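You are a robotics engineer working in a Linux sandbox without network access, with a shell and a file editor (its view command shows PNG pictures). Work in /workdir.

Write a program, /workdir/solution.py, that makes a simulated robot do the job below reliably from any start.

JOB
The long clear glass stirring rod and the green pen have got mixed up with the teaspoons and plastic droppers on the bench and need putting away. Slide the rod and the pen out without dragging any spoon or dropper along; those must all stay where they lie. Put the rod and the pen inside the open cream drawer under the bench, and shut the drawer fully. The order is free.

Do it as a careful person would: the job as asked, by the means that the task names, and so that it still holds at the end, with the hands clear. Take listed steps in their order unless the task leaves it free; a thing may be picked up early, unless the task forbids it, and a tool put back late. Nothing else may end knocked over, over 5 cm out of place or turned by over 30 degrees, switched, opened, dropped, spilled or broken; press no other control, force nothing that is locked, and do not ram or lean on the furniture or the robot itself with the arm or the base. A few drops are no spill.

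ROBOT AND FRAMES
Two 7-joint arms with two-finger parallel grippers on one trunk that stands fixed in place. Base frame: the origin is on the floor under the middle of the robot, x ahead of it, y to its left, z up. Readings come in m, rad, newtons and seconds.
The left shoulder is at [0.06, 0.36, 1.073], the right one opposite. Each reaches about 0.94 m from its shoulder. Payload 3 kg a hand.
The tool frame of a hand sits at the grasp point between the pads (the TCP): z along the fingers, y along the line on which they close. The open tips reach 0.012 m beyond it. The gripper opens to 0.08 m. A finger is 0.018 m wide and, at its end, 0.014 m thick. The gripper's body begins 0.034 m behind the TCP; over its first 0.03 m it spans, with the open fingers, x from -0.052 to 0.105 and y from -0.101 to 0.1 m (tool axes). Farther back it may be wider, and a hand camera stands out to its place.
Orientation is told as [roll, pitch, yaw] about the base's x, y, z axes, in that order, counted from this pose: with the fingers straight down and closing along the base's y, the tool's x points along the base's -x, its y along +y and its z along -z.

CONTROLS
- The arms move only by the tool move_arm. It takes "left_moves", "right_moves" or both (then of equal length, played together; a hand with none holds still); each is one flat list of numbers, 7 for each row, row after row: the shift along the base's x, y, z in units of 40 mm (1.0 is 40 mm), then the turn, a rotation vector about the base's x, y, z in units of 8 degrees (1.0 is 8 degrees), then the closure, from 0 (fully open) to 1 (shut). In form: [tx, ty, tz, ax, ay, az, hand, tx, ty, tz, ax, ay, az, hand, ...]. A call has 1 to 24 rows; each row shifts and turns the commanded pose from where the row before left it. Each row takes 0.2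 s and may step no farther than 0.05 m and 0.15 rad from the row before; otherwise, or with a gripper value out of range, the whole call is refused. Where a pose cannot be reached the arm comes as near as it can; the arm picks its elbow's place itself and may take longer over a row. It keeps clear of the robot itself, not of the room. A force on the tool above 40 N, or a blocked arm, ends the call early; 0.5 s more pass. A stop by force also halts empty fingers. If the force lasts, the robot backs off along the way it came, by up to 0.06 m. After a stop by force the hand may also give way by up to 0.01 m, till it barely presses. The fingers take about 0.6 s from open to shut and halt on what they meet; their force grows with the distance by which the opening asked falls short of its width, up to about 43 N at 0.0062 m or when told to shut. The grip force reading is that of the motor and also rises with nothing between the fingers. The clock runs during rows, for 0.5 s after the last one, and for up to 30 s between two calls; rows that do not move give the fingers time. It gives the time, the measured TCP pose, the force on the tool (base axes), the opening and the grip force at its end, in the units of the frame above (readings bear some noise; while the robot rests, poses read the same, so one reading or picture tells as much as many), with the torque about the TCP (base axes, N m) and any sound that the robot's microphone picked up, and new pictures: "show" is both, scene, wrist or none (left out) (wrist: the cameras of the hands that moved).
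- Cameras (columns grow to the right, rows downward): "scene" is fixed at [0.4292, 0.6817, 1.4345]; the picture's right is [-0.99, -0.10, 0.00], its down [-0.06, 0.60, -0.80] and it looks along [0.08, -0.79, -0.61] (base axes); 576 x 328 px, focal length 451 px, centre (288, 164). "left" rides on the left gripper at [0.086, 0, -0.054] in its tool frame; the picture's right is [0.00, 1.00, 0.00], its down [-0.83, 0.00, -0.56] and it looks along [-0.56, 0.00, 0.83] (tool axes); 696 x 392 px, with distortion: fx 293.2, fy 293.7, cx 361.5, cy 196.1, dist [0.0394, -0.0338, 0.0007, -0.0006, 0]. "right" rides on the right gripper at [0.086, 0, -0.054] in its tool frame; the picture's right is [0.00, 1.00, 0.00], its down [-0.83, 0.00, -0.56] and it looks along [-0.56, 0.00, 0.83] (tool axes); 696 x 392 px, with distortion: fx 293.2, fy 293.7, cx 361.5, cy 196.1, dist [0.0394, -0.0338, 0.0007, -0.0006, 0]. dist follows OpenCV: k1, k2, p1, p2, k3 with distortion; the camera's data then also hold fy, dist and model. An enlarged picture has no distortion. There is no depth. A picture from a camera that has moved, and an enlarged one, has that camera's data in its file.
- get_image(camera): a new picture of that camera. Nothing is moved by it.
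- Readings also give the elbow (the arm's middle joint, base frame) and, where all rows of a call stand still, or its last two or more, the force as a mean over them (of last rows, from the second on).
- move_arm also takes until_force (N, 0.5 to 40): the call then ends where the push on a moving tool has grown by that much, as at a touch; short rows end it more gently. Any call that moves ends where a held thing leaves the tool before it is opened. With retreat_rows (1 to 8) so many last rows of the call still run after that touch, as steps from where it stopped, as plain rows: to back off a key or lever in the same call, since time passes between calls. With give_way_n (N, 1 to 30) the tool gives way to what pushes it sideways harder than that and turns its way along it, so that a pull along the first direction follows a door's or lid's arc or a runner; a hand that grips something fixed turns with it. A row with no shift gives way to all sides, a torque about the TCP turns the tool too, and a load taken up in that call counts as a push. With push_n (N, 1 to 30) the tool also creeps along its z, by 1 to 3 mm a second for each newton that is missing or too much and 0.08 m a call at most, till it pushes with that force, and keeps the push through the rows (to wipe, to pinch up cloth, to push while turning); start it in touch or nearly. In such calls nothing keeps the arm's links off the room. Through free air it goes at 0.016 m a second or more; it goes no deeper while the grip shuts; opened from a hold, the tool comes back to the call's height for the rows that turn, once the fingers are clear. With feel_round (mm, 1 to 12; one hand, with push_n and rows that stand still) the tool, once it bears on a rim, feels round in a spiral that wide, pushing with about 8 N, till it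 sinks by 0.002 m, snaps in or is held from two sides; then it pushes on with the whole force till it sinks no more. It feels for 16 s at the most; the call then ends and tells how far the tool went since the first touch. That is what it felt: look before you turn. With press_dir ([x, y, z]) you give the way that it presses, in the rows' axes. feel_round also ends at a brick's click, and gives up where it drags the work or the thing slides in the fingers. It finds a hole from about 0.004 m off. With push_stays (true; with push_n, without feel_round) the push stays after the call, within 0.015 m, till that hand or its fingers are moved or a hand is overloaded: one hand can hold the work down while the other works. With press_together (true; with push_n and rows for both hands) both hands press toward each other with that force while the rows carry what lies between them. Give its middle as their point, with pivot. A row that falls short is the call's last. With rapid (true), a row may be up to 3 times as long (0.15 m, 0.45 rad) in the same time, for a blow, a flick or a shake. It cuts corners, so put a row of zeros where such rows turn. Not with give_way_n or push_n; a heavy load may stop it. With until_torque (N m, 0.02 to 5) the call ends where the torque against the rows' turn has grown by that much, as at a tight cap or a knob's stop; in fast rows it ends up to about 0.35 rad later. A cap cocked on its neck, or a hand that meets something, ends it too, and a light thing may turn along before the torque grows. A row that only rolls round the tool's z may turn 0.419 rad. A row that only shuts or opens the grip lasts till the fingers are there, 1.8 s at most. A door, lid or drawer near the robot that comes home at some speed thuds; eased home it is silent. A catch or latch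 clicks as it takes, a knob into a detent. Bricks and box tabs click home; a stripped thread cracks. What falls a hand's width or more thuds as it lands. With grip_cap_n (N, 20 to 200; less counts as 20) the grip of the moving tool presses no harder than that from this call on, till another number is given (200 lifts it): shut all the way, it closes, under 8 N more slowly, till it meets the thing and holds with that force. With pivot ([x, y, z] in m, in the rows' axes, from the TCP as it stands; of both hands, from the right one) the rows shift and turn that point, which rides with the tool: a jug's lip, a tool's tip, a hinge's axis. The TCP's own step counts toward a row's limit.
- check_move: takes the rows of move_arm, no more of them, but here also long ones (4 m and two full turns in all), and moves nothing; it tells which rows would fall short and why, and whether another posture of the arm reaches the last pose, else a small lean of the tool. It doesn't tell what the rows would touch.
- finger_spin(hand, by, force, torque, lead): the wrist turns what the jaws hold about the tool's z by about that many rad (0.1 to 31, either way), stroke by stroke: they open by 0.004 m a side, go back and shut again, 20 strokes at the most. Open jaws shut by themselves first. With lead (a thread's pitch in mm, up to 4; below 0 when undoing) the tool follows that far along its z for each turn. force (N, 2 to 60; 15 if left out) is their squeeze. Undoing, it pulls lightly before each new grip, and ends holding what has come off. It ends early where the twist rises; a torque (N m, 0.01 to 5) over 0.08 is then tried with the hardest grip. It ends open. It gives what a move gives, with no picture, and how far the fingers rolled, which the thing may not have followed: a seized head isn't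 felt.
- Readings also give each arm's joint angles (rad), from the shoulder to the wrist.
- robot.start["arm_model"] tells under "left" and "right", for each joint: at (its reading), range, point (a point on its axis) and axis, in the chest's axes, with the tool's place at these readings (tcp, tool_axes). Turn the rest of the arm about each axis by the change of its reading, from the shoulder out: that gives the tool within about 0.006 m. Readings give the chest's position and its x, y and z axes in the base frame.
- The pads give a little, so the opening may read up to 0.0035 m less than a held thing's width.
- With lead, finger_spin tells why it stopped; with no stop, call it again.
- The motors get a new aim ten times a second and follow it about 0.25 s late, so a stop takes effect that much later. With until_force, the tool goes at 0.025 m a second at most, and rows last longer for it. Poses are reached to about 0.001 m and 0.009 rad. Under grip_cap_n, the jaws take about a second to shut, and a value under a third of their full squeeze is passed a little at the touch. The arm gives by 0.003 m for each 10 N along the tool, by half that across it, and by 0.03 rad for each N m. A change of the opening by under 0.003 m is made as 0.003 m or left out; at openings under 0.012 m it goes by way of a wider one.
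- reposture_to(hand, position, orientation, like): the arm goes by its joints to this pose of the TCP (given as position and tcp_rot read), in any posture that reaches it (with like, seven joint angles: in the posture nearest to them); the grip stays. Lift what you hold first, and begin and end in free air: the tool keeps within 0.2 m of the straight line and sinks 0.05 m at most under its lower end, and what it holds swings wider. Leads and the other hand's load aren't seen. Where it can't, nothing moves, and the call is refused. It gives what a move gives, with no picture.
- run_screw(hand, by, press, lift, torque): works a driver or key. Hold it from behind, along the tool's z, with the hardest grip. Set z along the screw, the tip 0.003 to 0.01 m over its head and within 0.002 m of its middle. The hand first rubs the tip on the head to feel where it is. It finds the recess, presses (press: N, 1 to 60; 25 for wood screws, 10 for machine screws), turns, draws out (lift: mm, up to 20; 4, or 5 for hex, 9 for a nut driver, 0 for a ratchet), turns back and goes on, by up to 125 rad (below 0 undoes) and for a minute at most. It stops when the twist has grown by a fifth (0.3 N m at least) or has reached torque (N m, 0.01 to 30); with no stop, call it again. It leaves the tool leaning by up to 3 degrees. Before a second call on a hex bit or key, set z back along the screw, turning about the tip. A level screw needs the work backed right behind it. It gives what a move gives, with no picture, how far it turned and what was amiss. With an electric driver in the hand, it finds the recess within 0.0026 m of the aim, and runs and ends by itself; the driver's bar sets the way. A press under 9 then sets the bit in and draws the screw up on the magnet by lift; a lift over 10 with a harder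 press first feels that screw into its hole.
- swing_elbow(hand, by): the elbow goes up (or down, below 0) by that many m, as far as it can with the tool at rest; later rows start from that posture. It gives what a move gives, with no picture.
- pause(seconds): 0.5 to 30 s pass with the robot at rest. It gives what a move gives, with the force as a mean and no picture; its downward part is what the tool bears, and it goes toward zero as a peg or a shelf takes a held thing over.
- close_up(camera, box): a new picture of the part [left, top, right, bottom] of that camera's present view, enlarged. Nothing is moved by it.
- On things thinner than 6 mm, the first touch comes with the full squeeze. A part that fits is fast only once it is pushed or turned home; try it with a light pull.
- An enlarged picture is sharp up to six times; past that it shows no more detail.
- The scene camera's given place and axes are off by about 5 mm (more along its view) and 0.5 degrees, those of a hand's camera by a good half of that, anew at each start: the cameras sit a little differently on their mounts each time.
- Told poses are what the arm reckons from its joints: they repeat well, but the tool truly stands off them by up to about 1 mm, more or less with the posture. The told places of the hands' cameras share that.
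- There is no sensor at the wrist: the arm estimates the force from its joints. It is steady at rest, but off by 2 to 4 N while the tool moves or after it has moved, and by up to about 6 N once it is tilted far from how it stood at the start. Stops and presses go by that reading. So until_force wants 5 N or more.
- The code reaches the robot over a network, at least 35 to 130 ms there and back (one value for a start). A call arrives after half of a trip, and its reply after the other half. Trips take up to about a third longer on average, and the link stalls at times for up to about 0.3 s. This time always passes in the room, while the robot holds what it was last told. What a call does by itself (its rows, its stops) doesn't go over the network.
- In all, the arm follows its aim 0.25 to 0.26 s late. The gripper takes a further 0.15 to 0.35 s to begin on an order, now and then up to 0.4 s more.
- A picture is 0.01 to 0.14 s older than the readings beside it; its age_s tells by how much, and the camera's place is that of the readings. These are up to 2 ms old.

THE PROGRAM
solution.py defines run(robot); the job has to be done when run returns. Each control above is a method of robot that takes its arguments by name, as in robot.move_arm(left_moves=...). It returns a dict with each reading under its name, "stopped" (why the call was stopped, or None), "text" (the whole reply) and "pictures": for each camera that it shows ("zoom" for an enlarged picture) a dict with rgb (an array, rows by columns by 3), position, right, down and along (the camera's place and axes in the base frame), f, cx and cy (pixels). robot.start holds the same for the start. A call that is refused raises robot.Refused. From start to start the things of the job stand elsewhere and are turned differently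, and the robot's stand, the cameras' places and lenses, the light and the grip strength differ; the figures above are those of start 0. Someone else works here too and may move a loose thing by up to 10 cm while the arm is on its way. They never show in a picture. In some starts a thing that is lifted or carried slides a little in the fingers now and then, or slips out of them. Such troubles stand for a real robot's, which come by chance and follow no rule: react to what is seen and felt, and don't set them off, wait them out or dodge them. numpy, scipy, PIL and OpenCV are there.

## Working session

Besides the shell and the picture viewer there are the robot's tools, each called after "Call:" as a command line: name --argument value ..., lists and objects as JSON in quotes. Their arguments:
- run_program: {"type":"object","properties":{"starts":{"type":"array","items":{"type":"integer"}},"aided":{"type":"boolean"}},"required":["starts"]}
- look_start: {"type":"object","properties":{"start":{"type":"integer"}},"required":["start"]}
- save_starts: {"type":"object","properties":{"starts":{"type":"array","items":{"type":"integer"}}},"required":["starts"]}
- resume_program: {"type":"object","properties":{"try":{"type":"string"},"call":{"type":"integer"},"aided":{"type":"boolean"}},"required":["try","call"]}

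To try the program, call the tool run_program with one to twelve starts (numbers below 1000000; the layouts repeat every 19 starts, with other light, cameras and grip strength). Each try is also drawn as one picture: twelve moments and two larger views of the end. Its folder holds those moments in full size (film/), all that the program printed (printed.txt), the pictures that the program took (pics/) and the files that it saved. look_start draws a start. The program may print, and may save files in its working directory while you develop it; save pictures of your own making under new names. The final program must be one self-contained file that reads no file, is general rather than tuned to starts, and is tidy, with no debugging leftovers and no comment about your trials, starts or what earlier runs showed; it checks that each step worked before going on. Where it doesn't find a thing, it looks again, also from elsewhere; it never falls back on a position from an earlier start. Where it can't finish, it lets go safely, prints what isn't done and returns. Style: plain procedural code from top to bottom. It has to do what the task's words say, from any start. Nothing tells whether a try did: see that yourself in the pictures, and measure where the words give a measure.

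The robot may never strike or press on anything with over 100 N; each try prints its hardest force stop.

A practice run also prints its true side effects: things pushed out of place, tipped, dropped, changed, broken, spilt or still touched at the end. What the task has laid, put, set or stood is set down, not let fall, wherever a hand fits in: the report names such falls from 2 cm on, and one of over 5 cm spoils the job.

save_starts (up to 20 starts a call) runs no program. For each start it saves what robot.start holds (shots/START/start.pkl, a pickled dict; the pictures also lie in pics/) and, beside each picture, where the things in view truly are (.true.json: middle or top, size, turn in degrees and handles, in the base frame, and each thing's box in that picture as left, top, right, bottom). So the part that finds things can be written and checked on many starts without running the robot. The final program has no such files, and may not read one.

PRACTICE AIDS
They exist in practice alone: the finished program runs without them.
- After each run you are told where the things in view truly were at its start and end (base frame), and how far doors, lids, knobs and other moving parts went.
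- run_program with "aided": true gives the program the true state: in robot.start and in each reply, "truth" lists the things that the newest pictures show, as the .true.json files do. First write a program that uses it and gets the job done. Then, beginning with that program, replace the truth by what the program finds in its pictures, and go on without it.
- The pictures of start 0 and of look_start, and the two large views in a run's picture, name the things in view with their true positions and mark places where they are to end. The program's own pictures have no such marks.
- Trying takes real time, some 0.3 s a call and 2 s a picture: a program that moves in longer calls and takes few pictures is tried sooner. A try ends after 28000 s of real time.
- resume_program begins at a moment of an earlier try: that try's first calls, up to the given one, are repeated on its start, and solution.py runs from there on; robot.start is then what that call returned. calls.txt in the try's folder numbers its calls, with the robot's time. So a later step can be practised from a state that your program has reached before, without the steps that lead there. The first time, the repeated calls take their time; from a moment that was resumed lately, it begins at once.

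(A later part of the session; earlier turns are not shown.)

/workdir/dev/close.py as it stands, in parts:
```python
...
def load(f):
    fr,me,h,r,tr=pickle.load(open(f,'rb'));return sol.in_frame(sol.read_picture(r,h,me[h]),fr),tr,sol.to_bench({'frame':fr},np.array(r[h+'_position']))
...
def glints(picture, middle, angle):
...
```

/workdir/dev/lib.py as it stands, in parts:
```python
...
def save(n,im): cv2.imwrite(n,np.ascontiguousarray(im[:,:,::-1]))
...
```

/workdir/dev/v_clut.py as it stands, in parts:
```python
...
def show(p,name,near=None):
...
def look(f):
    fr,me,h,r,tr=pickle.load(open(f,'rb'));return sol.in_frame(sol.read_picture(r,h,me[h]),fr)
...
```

```bash
cd /workdir/dev; cat > v2.py <<'E'
import v_clut,close,lib,sol,numpy as np,cv2
a=v_clut.show(v_clut.look('../runs/011_start4/look06.pkl'),'pen')
b=v_clut.show(v_clut.look('../runs/011_start4/look04.pkl'),'pen')
rows=[cv2.resize(np.hstack([a[:,:350],b[:,:350]]),None,fx=2,fy=2)]
for k in (8,10):
    p,tr,t=close.load(f'../runs/011_start0/look{k:02d}.pkl')
    lines,seen,light=close.glints(p,np.array(tr['rod'][:2]),tr['rod'][3])
    im=np.dstack([np.clip(lines*1200,0,255).astype('u1')]*3);im[~seen]=(0,0,90)
    l=np.dstack([np.clip((light-3.3)*110,0,255).astype('u1')]*3)
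    r=np.zeros((392,1400,3),'u1');r[:,:696]=p['rgb'];r[:160,700:1200]=l;r[170:330,700:1200]=im;rows.append(r)
lib.save('r.png',np.vstack(rows))
E
python3 v2.py; grep -c . ../runs/011_start1/calls.txt; grep -i "stop" ../runs/011_start1/log.txt | cut -c1-150
```

```text
74
touch stopped in row 9 (left hand): the force on the tool passed its limit at 40 N (the readings are from after the stop); the commanded pose is now t
touch stopped in row 9 (left hand): TOUCH (-0.0942 0.0601 0.5959 -1.5743 0.0000) (0.5000 2.8000 -0.2000)
touch stopped in row 10 (left hand): TOUCH (0.1097 -0.0066 0.8119 -1.4713 0.0020) (0.3000 1.8000 1.3000)
touch stopped in row 10 (left hand): TOUCH (-0.1293 0.0085 0.5954 -1.5693 -0.0000) (0.6000 1.1000 1.2000)
```

View /workdir/dev/r.png

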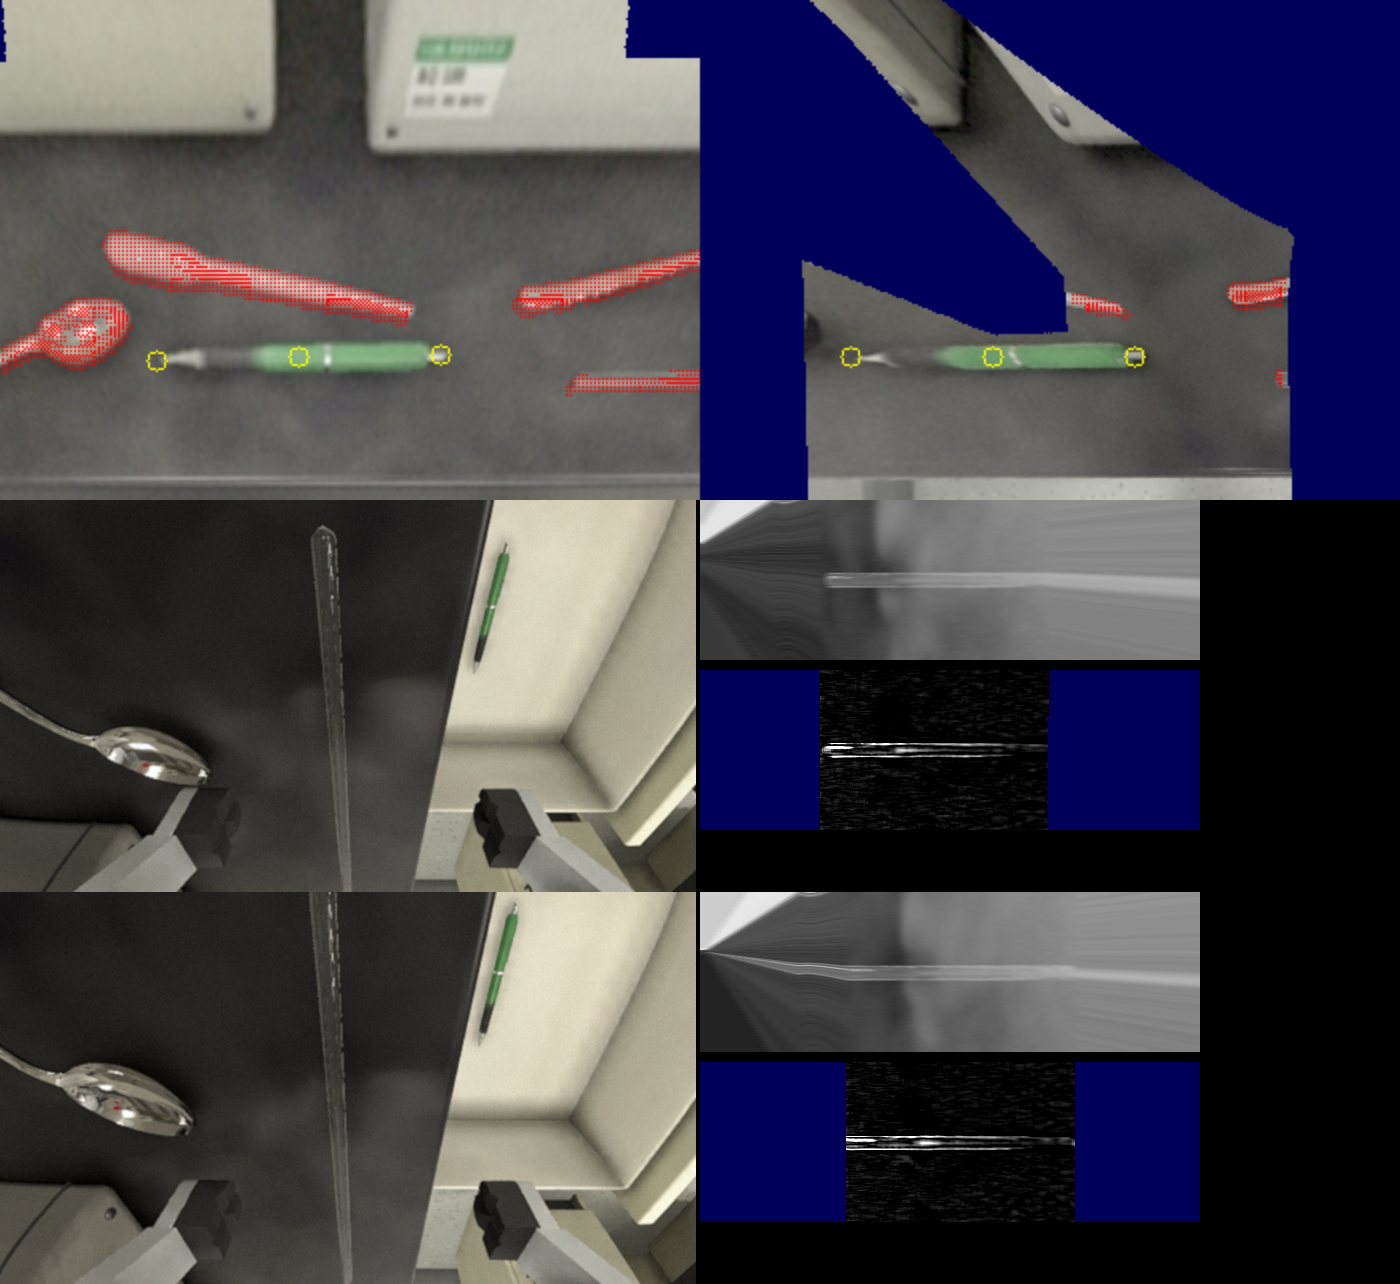

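```bash
cd /workdir/dev; ls; ls parts; wc -l parts/*; ls ../runs
```

```text
a1.py
a2.py
a3.py
a4.py
a5.py
a6.py
a7.py
a8.py
base.py
build.py
calib_views.py
close.py
hough3.py
lg.sh
lib.py
m0.png
m1.png
m2.png
m3.png
m4.png
mont.py
o1.txt
o2.txt
parts
r.png
sheet.py
sol.py
summ.py
t_bench.py
t_c.py
t_close.py
t_things.py
v2.py
v_clut.py
v_rod.py
views.pkl
10_head.py
20_camera.py
30_bench.py
40_things.py
50_room.py
60_move.py
70_pick.py
80_drawer.py
90_run.py
99_dev.py
   67 parts/10_head.py
  116 parts/20_camera.py
   99 parts/30_bench.py
  176 parts/40_things.py
  106 parts/50_room.py
  155 parts/60_move.py
  169 parts/70_pick.py
  106 parts/80_drawer.py
   63 parts/90_run.py
   20 parts/99_dev.py
 1077 total
002_start0
006_start1
006_start12
006_start15
006_start17
006_start2
006_start7
007_start3
008_start3
009_start12
009_start16
009_start17
009_start2
009_start7
010_start12
011_start0
011_start1
011_start12
011_start4
011_start5
011_start6
```

```bash
cd /workdir/dev; cat parts/10_head.py parts/20_camera.py parts/30_bench.py
```

```text
"""Put the glass stirring rod and the green pen into the drawer and shut it.

Places are reckoned in the bench frame, which is found in the pictures: its
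origin is on the floor under the bench's front edge, at the drawer's middle;
u runs into the bench, v to the left along the edge and z up.
"""
import itertools

import cv2
import numpy as np
from scipy.ndimage import distance_transform_edt
from scipy.optimize import least_squares, minimize
from scipy.spatial.transform import Rotation

HANDS = ("left", "right")
# A thing is gripped no farther than "grip" from its middle.
THINGS = {"pen": {"length": 0.142, "thick": 0.011, "grip": 0.036},
          "rod": {"length": 0.25, "thick": 0.007, "grip": 0.072}}

# The furniture, as boxes (u0, u1, v0, v1, z0, z1) in the bench frame.
BENCH_Z = 0.80
BENCH_TOP = (0.0, 0.75, -2.0, 2.0, 0.775, BENCH_Z)
ON_BENCH = [
    (0.16, 0.60, 0.06, 0.367, 0.81, 1.24),      # grey instrument
    (0.17, 0.60, 0.41, 0.80, 0.81, 1.29),       # cream instrument
    (0.13, 0.16, -0.22, -0.188, 0.80, 1.33),    # shelf posts
    (0.13, 0.16, 0.87, 0.90, 0.80, 1.33),
    (0.03, 0.09, -0.348, -0.288, 0.80, 1.16),   # leg of the stand
]
OVER_BENCH = [
    (0.132, 0.16, 0.083, 0.113, 0.845, 0.875),  # flow dial
    (0.134, 0.16, 0.208, 0.292, 0.874, 0.98),   # tube loops
    (0.14, 0.17, 0.55, 0.69, 0.874, 1.05),
    (0.125, 0.16, 0.29, 0.37, 1.07, 1.16),      # gauge
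    (0.11, 0.70, -0.23, 0.91, 1.32, 2.0),       # shelf
    (0.02, 0.70, -1.2, -0.288, 0.80, 2.0),      # stand
]
UNDER_BENCH = (0.02, 0.70, -2.0, 2.0, 0.733, 0.775)

# The drawer. u is told for the shut drawer, whose front has its face at FRONT_U.
FRONT_U, FRONT_THICK, FRONT_TOP, FRONT_HALF = 0.03, 0.019, 0.722, 0.245
INSIDE_U, INSIDE_HALF, FLOOR_Z, WALL_TOP = 0.058, 0.21, 0.5825, 0.694
STOCK_U = 0.33                                  # the boxes at its back begin here
HANDLE_U, HANDLE_Z, HANDLE_RADIUS = -0.003, 0.662, 0.005

# The robot, in its base frame and in the tool frame.
PLATE = (-0.20, 0.18, -0.49, 0.49, 0.69, 0.74)
SHOULDER = {"left": np.array([0.06, 0.36, 1.073]), "right": np.array([0.06, -0.36, 1.073])}
FINGERS_DOWN = np.diag([-1.0, 1.0, -1.0])
TIP = 0.012
PAD_CORNER = np.array([0.009, 0.0091, -0.0048])  # y counted from the pad's face
NO_LOAD = np.zeros((0, 4))

GRIP = 25                                       # N
HOVER_Z = BENCH_Z + 0.05
GRASP_Z = BENCH_Z + TIP + 0.001
ROOMY, AJAR = 0.31, 0.105                      # how far the drawer stands out
LEAN = -0.45                                    # the hand's pitch at the handle
VIEWPOINTS = [(-0.03, 0.13), (-0.03, 0.38), (-0.03, -0.08), (-0.1, 0.25), (-0.1, 0.02),
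              (-0.03, 0.6), (-0.03, -0.2)]
DRAWER_VIEWPOINTS = [(-0.2, 0.05), (-0.15, -0.05), (-0.26, 0.0)]


class Trouble(Exception):
    """A step could not be done."""


# ---------------------------------------------------------------- geometry

def turn_z(angle):
    return Rotation.from_euler("z", angle).as_matrix()


def project(picture, points):
    """Pixels of points, and whether they lie in the picture."""
    offset = np.asarray(points, float) - picture["position"]
    depth = offset @ picture["along"]
    x = offset @ picture["right"] / np.maximum(depth, 1e-3)
    y = offset @ picture["down"] / np.maximum(depth, 1e-3)
    r2 = np.minimum(x * x + y * y, 3.0)
    k1, k2, p1, p2, k3 = picture["dist"]
    gain = 1 + r2 * (k1 + r2 * (k2 + r2 * k3))
    column = picture["cx"] + picture["f"] * (x * gain + 2 * p1 * x * y + p2 * (r2 + 2 * x * x))
    row = picture["cy"] + picture["fy"] * (y * gain + p1 * (r2 + 2 * y * y) + 2 * p2 * x * y)
    height, width = picture["rgb"].shape[:2]
    seen = (depth > 0.01) & (r2 < 2.2)
    seen &= (column > 2) & (column < width - 2) & (row > 2) & (row < height - 2)
    return np.stack([column, row], -1), seen


def sample(image, pixels):
    """The image's values at pixels, which come as a 2-D array of (column, row)."""
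    pixels = (pixels - 0.5).astype(np.float32)
    return cv2.remap(image, pixels[..., 0], pixels[..., 1], cv2.INTER_LINEAR,
                     borderMode=cv2.BORDER_REPLICATE)


def hidden(picture, points, boxes, grow=0.0):
    """Whether one of the boxes stands between the camera and each point."""
    way = points - picture["position"]
    inverse = 1 / np.where(np.abs(way) < 1e-9, 1e-9, way)
    blocked = np.zeros(points.shape[:-1], bool)
    for box in boxes:
        low = (np.array(box[0::2]) - grow - picture["position"]) * inverse
        high = (np.array(box[1::2]) + grow - picture["position"]) * inverse
        enter = np.minimum(low, high).max(-1)
        leave = np.maximum(low, high).min(-1)
        blocked |= (enter < leave) & (leave > 0) & (enter < 1)
    return blocked


# ---------------------------------------------------------------- cameras

def told_pose(reply, hand):
    """The tool's place and axes in the base frame."""
    axes = Rotation.from_euler("xyz", reply[hand + "_tcp_rot"]).as_matrix() @ FINGERS_DOWN
    return np.array(reply[hand + "_position"]), axes


def read_picture(reply, hand, mount_error):
    """A hand's picture in the base frame, with the part that the fingers leave free."""
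    picture = dict(reply["pictures"][hand])
    place, axes = told_pose(reply, hand)
    picture["position"] = picture["position"] + axes @ mount_error
    picture.setdefault("fy", picture["f"])
    picture.setdefault("dist", np.zeros(5))
    picture["log"] = np.log(picture["rgb"].astype(np.float32).mean(2) + 15)
    covered = np.zeros(picture["log"].shape, np.uint8)
    outline = [(-0.002, 0.013), (0.016, 0.013), (0.017, -0.005), (0.029, -0.02),
               (0.03, -0.034), (-0.002, -0.034)]
    for side in (-1, 1):
        finger = [(x, side * (reply[hand + "_opening"] / 2 + y), z)
                  for x in (-0.012, 0.012) for y, z in outline]
        pixels = project(picture, place + np.array(finger) @ axes.T)[0]
        cv2.fillConvexPoly(covered, cv2.convexHull(pixels.astype(np.int32)), 1)
    picture["free"] = (1 - covered).astype(np.float32)
    return picture


def camera_mount_error(reply, hand):
    """How far the camera sits off its told place (tool axes), by the pads' corners."""
    picture = read_picture(reply, hand, np.zeros(3))
    place, axes = told_pose(reply, hand)
    straight, slanted = np.zeros((2, 141, 141), np.float32)
    cv2.line(straight, (70, 12), (70, 66), 1 / 55)
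    cv2.line(slanted, (66, 74), (40, 100), 1 / 27)
    outward, back = np.meshgrid(*[np.arange(-140, 141) * 0.0002] * 2)
    expected, found = [], []
    for side in (-1, 1):
        corner = (PAD_CORNER + [0, reply[hand + "_opening"] / 2, 0]) * [1, side, 1]
        patch = corner + np.stack([0 * back, side * outward, -back], -1)
        pixels = project(picture, place + patch @ axes.T)[0]
        down, across = np.gradient(cv2.GaussianBlur(sample(picture["log"], pixels), (0, 0), 2))
        fit = (np.maximum(cv2.matchTemplate(across, straight, cv2.TM_CCORR), 0)
               * np.maximum(cv2.matchTemplate(across + down, slanted, cv2.TM_CCORR), 0))
        row, column = np.unravel_index(fit.argmax(), fit.shape)
        expected.append(place + axes @ corner)
        found.append(pixels[row + 70, column + 70])
    fit = least_squares(lambda e: (project(picture, expected - axes @ e)[0] - found).ravel(),
                        np.zeros(3), x_scale=0.001)
    trusted = np.abs(fit.fun).max() < 3 and np.linalg.norm(fit.x) < 0.016
    return fit.x if trusted else np.zeros(3)


def in_frame(picture, frame):
    """The same picture with its camera told in the frame (x, y, yaw)."""
    axes = turn_z(frame[2])
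    moved = {key: picture[key] @ axes for key in ("right", "down", "along")}
    moved["position"] = (picture["position"] - [frame[0], frame[1], 0]) @ axes
    return {**picture, **moved}


def look_up(picture, image, points):
    """The image's values at points in space, and whether they are in free view."""
    pixels, seen = project(picture, points)
    return sample(image, pixels), seen & (sample(picture["free"], pixels) > 0.99)


def level_grid(us, vs, z):
    u, v = np.meshgrid(us, vs, indexing="ij")
    return np.stack([u, v, np.full_like(u, z)], -1)


# ---------------------------------------------------------------- finding the furniture

def find_bench_edge(pictures):
    """A frame on the line where the dark bench top begins."""
    best = (-np.inf, None)
    us, vs = np.arange(0.2, 1.0, 0.004), np.arange(-0.9, 0.9, 0.02)
    for yaw in np.radians(np.arange(-70, 70.1, 1.0)):
        score = np.zeros(len(us) - 6)
        for picture in pictures:
            turned = in_frame(picture, (0, 0, yaw))
            light, seen = look_up(turned, picture["log"], level_grid(us, vs, BENCH_TOP[4]))
            step = np.clip(light[:-6] - light[6:], -0.8, 0.8) + np.clip(
                light[2:-4] - light[4:-2], -0.8, 0.8)
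            score += (step * (seen[:-6] & seen[6:])).sum(1)
        if score.max() > best[0]:
            u = us[score.argmax() + 3]
            best = (score.max(), np.array([u * np.cos(yaw), u * np.sin(yaw), yaw]))
    return best[1]


def slide_frame(frame, v):
    return frame + [-v * np.sin(frame[2]), v * np.cos(frame[2]), 0]


def outline_match(pictures, frame):
    """How well the light furniture and the dark bench top lie where the frame puts them."""
    grid = level_grid(np.arange(0.02, 0.4, 0.012), np.arange(-0.3, 0.85, 0.008), BENCH_Z)
    lights, covers = [], []
    for picture in pictures:
        picture = in_frame(picture, frame)
        light, seen = look_up(picture, picture["log"], grid)
        if seen.sum() > 50:
            lights.append(light[seen] - np.percentile(light[seen], 20))
            covers.append(hidden(picture, grid[seen], ON_BENCH))
    if not lights or np.concatenate(covers).std() < 0.2:
        return 0.0
    return np.corrcoef(np.minimum(np.concatenate(lights), 0.8), np.concatenate(covers))[0, 1]


def edge_contrast(picture, image, points, to_light):
    """The summed step in brightness across edge points, toward their light side."""
    blocked = hidden(picture, points, ON_BENCH + [BENCH_TOP], grow=-0.003)
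    light, seen = look_up(picture, image, np.stack([points + to_light, points - to_light]))
    return ((light[0] - light[1]) * (seen.all(0) & ~blocked)).sum()


def refine_frame(pictures, frame):
    """Fit the frame to the bench's edge and to the outlines of what stands on it."""
    along, up = np.arange(-0.5, 0.8, 0.01), np.arange(0.82, 0.95, 0.004)
    edges = [((0.004, v, 0.775), (-1, 0, -1)) for v in along]
    edges += [((0.16, v, 0.81), (1, 0, 1)) for v in along if 0.07 < v < 0.36]
    edges += [((0.17, v, 0.81), (1, 0, 1)) for v in along if 0.42 < v < 0.79]
    for u, v, side in ((0.163, 0.061, 1), (0.163, 0.366, -1), (0.172, 0.411, 1),
                       (0.131, -0.22, 1), (0.159, -0.189, -1)):
        edges += [((u, v, z), (0, side, 0)) for z in up]
    points, to_light = np.array(edges).transpose(1, 0, 2)
    for blur, reach in ((3.0, 0.004), (1.0, 0.001)):
        images = [cv2.GaussianBlur(picture["log"], (0, 0), blur) for picture in pictures]

        def misfit(trial):
            return -sum(edge_contrast(in_frame(picture, trial), image, points, to_light * reach)
                        for picture, image in zip(pictures, images))

        simplex = frame + np.vstack([np.zeros(3), np.diag([1, 1, 2]) * 2 * reach])
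        frame = minimize(misfit, frame, method="Nelder-Mead",
                         options={"initial_simplex": simplex, "xatol": 1e-4, "fatol": 0.1}).x
    return frame


def fit_bench(pictures):
    """The bench frame (x, y, yaw) that the pictures show, and how well it fits (0 to 1)."""
    edge = find_bench_edge(pictures)
    frames = [slide_frame(edge, v) for v in np.arange(-0.7, 0.7, 0.008)]
    frame = refine_frame(pictures, max(frames, key=lambda f: outline_match(pictures, f)))
    return frame, outline_match(pictures, frame)


def find_drawer(picture):
    """How far the drawer stands out, by its dark handle and the light top of its front."""
    outs = np.arange(-0.02, 0.42, 0.001)

    def light(u, vs, z):
        grid = level_grid(u - outs, vs, z)
        values, seen = look_up(picture, picture["log"], grid)
        return np.where(seen & ~hidden(picture, grid, [BENCH_TOP, UNDER_BENCH]), values, np.nan)

    def dark_bar(vs):
        beside = np.minimum(*[light(HANDLE_U + off, vs, HANDLE_Z) for off in (-0.012, 0.012)])
        bar = sum(light(HANDLE_U + off, vs, HANDLE_Z) for off in (-0.003, 0, 0.003)) / 3
        return np.nan_to_num(beside - bar).clip(0, 1).mean(1)

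    vs = np.arange(-0.2, 0.2, 0.005)
    rim = [light(FRONT_U + FRONT_THICK + off, vs, FRONT_TOP) for off in (-0.004, 0.004)]
    score = (dark_bar(vs[np.abs(vs) < 0.05]) - dark_bar(vs[np.abs(vs) > 0.1])
             + np.nan_to_num(rim[0] - rim[1]).clip(-0.2, 0.2).mean(1))
    note("drawer", outs[score.argmax()].round(3), score.max().round(2), score[np.abs(outs - outs[score.argmax()]) > 0.02].max().round(2)) #DEV
    return outs[score.argmax()] if score.max() > 0.3 else None
```

```bash
cd /workdir/dev; cat parts/40_things.py parts/50_room.py
```

```text
# ---------------------------------------------------------------- finding the things
# A found thing is a dict: middle (u, v), angle (0 along the bench's edge), whole.

def lengthwise(angle):
    return np.array([-np.sin(angle), np.cos(angle)])


def crosswise(angle):
    return np.array([np.cos(angle), np.sin(angle)])


def top_view(picture, area, z, boxes):
    """The area (u0, u1, v0, v1) at height z as seen from above, 1 mm to a pixel."""
    grid = level_grid(np.arange(*area[:2], 0.001), np.arange(*area[2:], 0.001), z)
    rgb, seen = look_up(picture, picture["rgb"].astype(np.float32), grid)
    seen[seen] = ~hidden(picture, grid[seen], boxes, grow=0.003)
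    if seen.sum() < 2000:
        return None
    left, top, width, height = cv2.boundingRect(seen.astype(np.uint8))
    crop = np.s_[top:top + height, left:left + width]
    rgb, seen = rgb[crop], seen[crop]
    light = np.log(rgb.mean(2) + 15)
    nearest = distance_transform_edt(~seen, return_distances=False, return_indices=True)
    filled = np.clip((light[tuple(nearest)] - 2.6) * 80, 0, 255).astype(np.uint8)
    ground = cv2.medianBlur(filled, 51) / np.float32(80) + 2.6
    excess = (light - ground) * seen
    solid = cv2.morphologyEx((excess > 0.62).astype(np.uint8), cv2.MORPH_OPEN,
                             np.ones((5, 5), np.uint8))
    solid = cv2.dilate(solid, np.ones((11, 11), np.uint8)).astype(np.float32)
    return {"picture": picture, "z": z, "places": grid[crop][..., :2], "seen": seen,
            "rgb": rgb, "light": light, "excess": excess, "solid": solid}


def bench_view(picture):
    """The bench top from above, without the light stripe that runs all along its edge."""
    view = top_view(picture, (0.003, 0.4, -0.4, 0.85), BENCH_Z + 0.004, ON_BENCH + OVER_BENCH)
    if view is not None:
        for row in np.flatnonzero((view["places"][:, 0, 0] < 0.03) & (view["seen"].sum(1) > 380)):
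            view["light"][row] -= np.percentile(view["excess"][row, view["seen"][row]], 35)
    return view


def strip(view, image, middle, angle, across, along):
    """The view's image on a turned grid about middle: a row for each step across."""
    origin = (middle + across[0] * crosswise(angle) + along[0] * lengthwise(angle)
              - view["places"][0, 0])
    matrix = np.c_[(along[1] - along[0]) * lengthwise(angle),
                   (across[1] - across[0]) * crosswise(angle), origin][::-1] * 1000
    return cv2.warpAffine(image, matrix, (len(along), len(across)),
                          flags=cv2.INTER_LINEAR | cv2.WARP_INVERSE_MAP)


def find_barrel(view):
    """The middle, angle and length of the pen's green barrel."""
    red, green, blue = cv2.GaussianBlur(view["rgb"], (0, 0), 1.0).transpose(2, 0, 1)
    greenness = (green - np.maximum(red, blue)) / (green + 15)
    mask = (greenness > np.median(greenness[view["seen"]]) + 0.11) & view["seen"]
    mask = cv2.morphologyEx(mask.astype(np.uint8), cv2.MORPH_CLOSE, np.ones((9, 9), np.uint8))
    count, labels, stats, _ = cv2.connectedComponentsWithStats(mask)
    for label in sorted(range(1, count), key=lambda k: -stats[k, cv2.CC_STAT_AREA]):
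        places = view["places"][labels == label]
        if len(places) < 250:
            break
        way = np.linalg.svd(places - places.mean(0), full_matrices=False)[2][0]
        angle = (np.arctan2(-way[0], way[1]) + np.pi / 2) % np.pi - np.pi / 2
        along = (places - places.mean(0)) @ lengthwise(angle)
        length = np.ptp(along)
        if 0.045 < length < 0.115 and len(places) * 1e-6 / length < 0.02:
            middle = places.mean(0) + (along.min() + along.max()) / 2 * lengthwise(angle)
            return middle, angle, length
    return None


def find_pen(view, near=None):
    """The pen, by its barrel and by the side on which its bright tip lies."""
    barrel = find_barrel(view)
    if barrel is None:
        return None
    middle, angle, length = barrel
    grid = np.arange(-0.005, 0.0051, 0.001), np.arange(-0.09, 0.0901, 0.001)
    bright = strip(view, view["excess"], middle, angle, *grid).max(0)
    seen = strip(view, view["seen"].astype(np.float32), middle, angle, *grid).mean()
    toward = near["tip"] @ lengthwise(angle) if near else bright[-20:].sum() - bright[:20].sum()
    tip = np.copysign(1, toward) * lengthwise(angle)
    return {"middle": middle + 0.021 * tip, "angle": angle, "tip": tip,
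            "whole": length > 0.078 and (near is not None or seen > 0.98)}


def band_votes(view, middle, angle, across, along):
    """Where a band of the rod's width is lighter than both its sides, and where that shows."""
    seen = view["seen"].astype(np.float32)
    weight = cv2.blur(strip(view, seen, middle, angle, across, along), (5, 3))
    light = cv2.blur(strip(view, view["light"] * seen, middle, angle, across, along), (5, 3))
    light = np.where(weight > 0.6, light / np.maximum(weight, 0.6), np.nan)
    inner = np.minimum(np.roll(light, 2, 0), np.roll(light, -2, 0))
    contrast = inner - np.fmax(np.roll(light, 8, 0), np.roll(light, -8, 0))
    votes = np.nan_to_num(np.tanh(contrast / 0.2) - 0.4)
    votes[strip(view, view["solid"], middle, angle, across, along) > 0.5] = -0.6
    return votes, ~np.isnan(contrast)


def glint_votes(view, middle, angle, across, along):
    """Where a band of the rod's width holds the fine light lines that glass shows close by."""
    places = middle + across[:, None, None] * crosswise(angle) + along[:, None] * lengthwise(angle)
    points = np.dstack([places, np.full(places.shape[:2], view["z"])])
    light, seen = look_up(view["picture"], view["picture"]["log"], points)
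    seen &= places[..., 0] > 0.002
    lines = cv2.morphologyEx(cv2.blur(light, (9, 1)), cv2.MORPH_TOPHAT, np.ones((9, 1), np.uint8))
    band = cv2.blur(np.minimum(lines, 0.12) * seen, (5, 15))
    shows = cv2.blur(seen.astype(np.float32), (5, 15)) > 0.7
    grain = np.median(band[shows]) if shows.any() else 0
    return (np.tanh((band - grain) / 0.035) - 0.35) * shows, shows


def best_band(view, voter, middle, angles, across, along):
    """The straight band of the rod's length that gets the most votes."""
    size = round(THINGS["rod"]["length"] / (along[1] - along[0]))
    best = {"score": -np.inf}
    for angle in angles:
        votes, shows = voter(view, middle, angle, across, along)
        score = cv2.blur(votes.astype(np.float32), (size, 1), borderType=cv2.BORDER_CONSTANT)
        row, column = np.unravel_index(score.argmax(), score.shape)
        if score[row, column] > best["score"]:
            share = shows[row, max(0, column - size // 2):column + size // 2].sum() / size
            place = middle + across[row] * crosswise(angle) + along[column] * lengthwise(angle)
            best = {"middle": place, "angle": angle, "whole": share > 0.9,
                    "score": score[row, column]}
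    return best


def find_rod(view, near=None):
    """The rod: anywhere in a view from afar, or in a close view near where it was seen."""
    fine = np.radians(np.arange(-4, 4.1, 0.25))
    if near:
        rod = best_band(view, glint_votes, near["middle"], near["angle"] + fine,
                        np.arange(-0.018, 0.018, 0.0005), np.arange(-0.25, 0.25, 0.001))
        note("rodnear", rod) #DEV
        return rod if rod["score"] > 0.18 else None
    corners = view["places"][0, 0], view["places"][-1, -1]
    half = np.linalg.norm(corners[1] - corners[0]) / 2 + 0.02
    rod = best_band(view, band_votes, np.mean(corners, 0), np.radians(np.arange(-90, 90, 1.5)),
                    np.arange(-half, half, 0.001), np.arange(-half, half, 0.004))
    rod = best_band(view, band_votes, rod["middle"], rod["angle"] + fine,
                    np.arange(-0.02, 0.02, 0.001), np.arange(-0.25, 0.25, 0.002))
    note("rod", rod) #DEV
    return rod if rod["score"] > 0.22 else None


def find_thing(view, name, near=None):
    if view is None:
        return None
    return find_rod(view, near) if name == "rod" else find_pen(view, near)


def gap_to_rectangle(places, middle, angle, length, width):
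    """The distance of each place from a turned rectangle."""
    offset = (places - middle) @ np.c_[lengthwise(angle), crosswise(angle)]
    return np.linalg.norm(np.maximum(np.abs(offset) - [length / 2, width / 2], 0), axis=1)


def find_clutter(view, name, thing):
    """The places (u, v) on the bench that the outlines of all the other things take up."""
    light = cv2.GaussianBlur(np.where(view["seen"], view["light"], 5), (0, 0), 0.8)
    sharp = light - cv2.erode(light, np.ones((9, 9), np.uint8)) > 0.3
    mask = (sharp & (view["excess"] > 0.2)).astype(np.uint8)
    mask = cv2.morphologyEx(mask, cv2.MORPH_OPEN, np.ones((2, 2), np.uint8))
    mask &= cv2.erode(view["seen"].astype(np.uint8), np.ones((5, 5), np.uint8))
    places = view["places"][::2, ::2][mask[::2, ::2] > 0]
    own = gap_to_rectangle(places, thing["middle"], thing["angle"], THINGS[name]["length"] + 0.01, 0)
    places = places[(own > 0.013) & (places[:, 0] > 0.008)]
    # What stands higher than the view's plane shows farther from the camera than it is.
    camera = view["picture"]["position"]
    nearer = (camera[:2] - places) * 0.006 / (camera[2] - view["z"])
    return np.vstack([places, places + nearer])


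# ---------------------------------------------------------------- room for the arm
# A pose is (u, v, z, yaw, pitch). At yaw 0 the fingers close along the bench's edge
# and the camera faces the bench; below pitch 0 the fingers point toward the bench.

def pose_axes(pose):
    return Rotation.from_euler("yz", [pose[4], pose[3]]).as_matrix() @ FINGERS_DOWN


def to_base(job, points):
    return points @ turn_z(job["frame"][2]).T + [*job["frame"][:2], 0]


def to_bench(job, points):
    return (points - [*job["frame"][:2], 0]) @ turn_z(job["frame"][2])


def changed(pose, **parts):
    pose = np.array(pose, float)
    for name, value in parts.items():
        pose[("u", "v", "z", "yaw", "pitch").index(name)] = value
    return pose


def subdivide(poses, step, turn):
    """The poses after the first, with more between them so that no step is too long."""
    fine = []
    for a, b in zip(poses, poses[1:]):
        count = max(np.linalg.norm(b[:3] - a[:3]) / step, np.linalg.norm(b[3:] - a[3:]) / turn)
        fine += list(np.linspace(a, b, max(1, int(np.ceil(count))) + 1)[1:])
    return fine


def box_balls(box, radius, spacing):
    """Balls (x, y, z, radius) that line a box from inside."""
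    ticks = [np.linspace(a + radius, b - radius, 2 + int((b - a - 2 * radius) / spacing))
             for a, b in zip(box[0::2], box[1::2])]
    points = np.stack(np.meshgrid(*ticks), -1).reshape(-1, 3)
    outer = ((points == points.min(0)) | (points == points.max(0))).any(1)
    return np.c_[points[outer], np.full(outer.sum(), radius)]


HAND_BALLS = np.vstack([
    box_balls((-0.032, 0.032, -0.101, 0.101, -0.10, -0.034), 0.008, 0.018),  # body
    box_balls((-0.052, -0.03, -0.02, 0.02, -0.075, -0.034), 0.004, 0.018),   # its back
    box_balls((0.065, 0.112, -0.023, 0.023, -0.088, -0.036), 0.008, 0.018),  # camera
    box_balls((-0.035, 0.035, -0.088, 0.088, -0.16, -0.10), 0.02, 0.025),    # flange
    [(0, 0, z, 0.048) for z in np.arange(-0.25, -0.11, 0.02)],               # wrist
])


def wrist_place(job, hand, pose):
    """The point where the forearm ends, and the shoulder, in the bench frame."""
    shoulder, pointing = to_bench(job, SHOULDER[hand]), pose_axes(pose)[:, 2]
    top = pose[:3] - 0.207 * pointing
    back = shoulder + [0, 0, 0.3] - top
    back -= (back @ pointing) * pointing
    return top + 0.088 * back / np.linalg.norm(back), shoulder


def strain(job, hand, pose):
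    """0 for an easy pose; 1 and more where the arm or its last joint nears its limit."""
    wrist, shoulder = wrist_place(job, hand, pose)
    way = pose[:3] - shoulder
    roll = (pose[3] - np.arctan2(way[1], way[0])) * (1 if hand == "left" else -1)
    stretch = np.linalg.norm(wrist - shoulder)
    return max(0, (stretch - 0.62) / 0.085, (0.33 - stretch) / 0.08,
               (roll - 1.4) / 0.5, (-3.0 - roll) / 0.5)


def drawer_boxes(out):
    """The parts of the drawer when it stands out by that much."""
    front = FRONT_U - out
    return [(front, front + FRONT_THICK, -FRONT_HALF, FRONT_HALF, 0.55, FRONT_TOP),
            (front, INSIDE_U - out, -INSIDE_HALF, INSIDE_HALF, 0.55, WALL_TOP),
            (front, 0.5, INSIDE_HALF, INSIDE_HALF + 0.014, 0.55, WALL_TOP),
            (front, 0.5, -INSIDE_HALF - 0.014, -INSIDE_HALF, 0.55, WALL_TOP),
            (STOCK_U - out, 0.5, -INSIDE_HALF, INSIDE_HALF, 0.55, 0.645)]


def gap_to_boxes(balls, boxes):
    boxes = np.array(boxes)
    outside = np.maximum(boxes[:, 0::2] - balls[:, None, :3], balls[:, None, :3] - boxes[:, 1::2])
    distance = np.linalg.norm(np.maximum(outside, 0), axis=2) + np.minimum(outside.max(2), 0)
    return (distance.min(1) - balls[:, 3]).min()


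def clearance(job, hand, poses, out=None):
    """The least gap between the furniture and the forearm, the hand or its load at these poses."""
    boxes = ON_BENCH + OVER_BENCH + [BENCH_TOP, UNDER_BENCH]
    boxes = boxes + drawer_boxes(job["drawer_out"] if out is None else out)
    carried = np.vstack([HAND_BALLS, job["load"]])
    least = np.inf
    for pose in poses:
        wrist, shoulder = wrist_place(job, hand, pose)
        forearm = shoulder + [0, 0, 0.3] - wrist
        forearm /= np.linalg.norm(forearm)
        inward = np.cross([0, 0, 1], forearm) * (1 if hand == "left" else -1)
        arm = [(*(wrist + along * forearm + aside * inward), 0.057)
               for along in (0, 0.08, 0.16) for aside in (0, 0.07)]
        tool = np.c_[pose[:3] + carried[:, :3] @ pose_axes(pose).T, carried[:, 3]]
        balls = np.vstack([tool, arm])
        in_base = np.c_[to_base(job, balls[:, :3]), balls[:, 3]]
        least = min(least, gap_to_boxes(balls, boxes), gap_to_boxes(in_base, [PLATE]))
    return least
```

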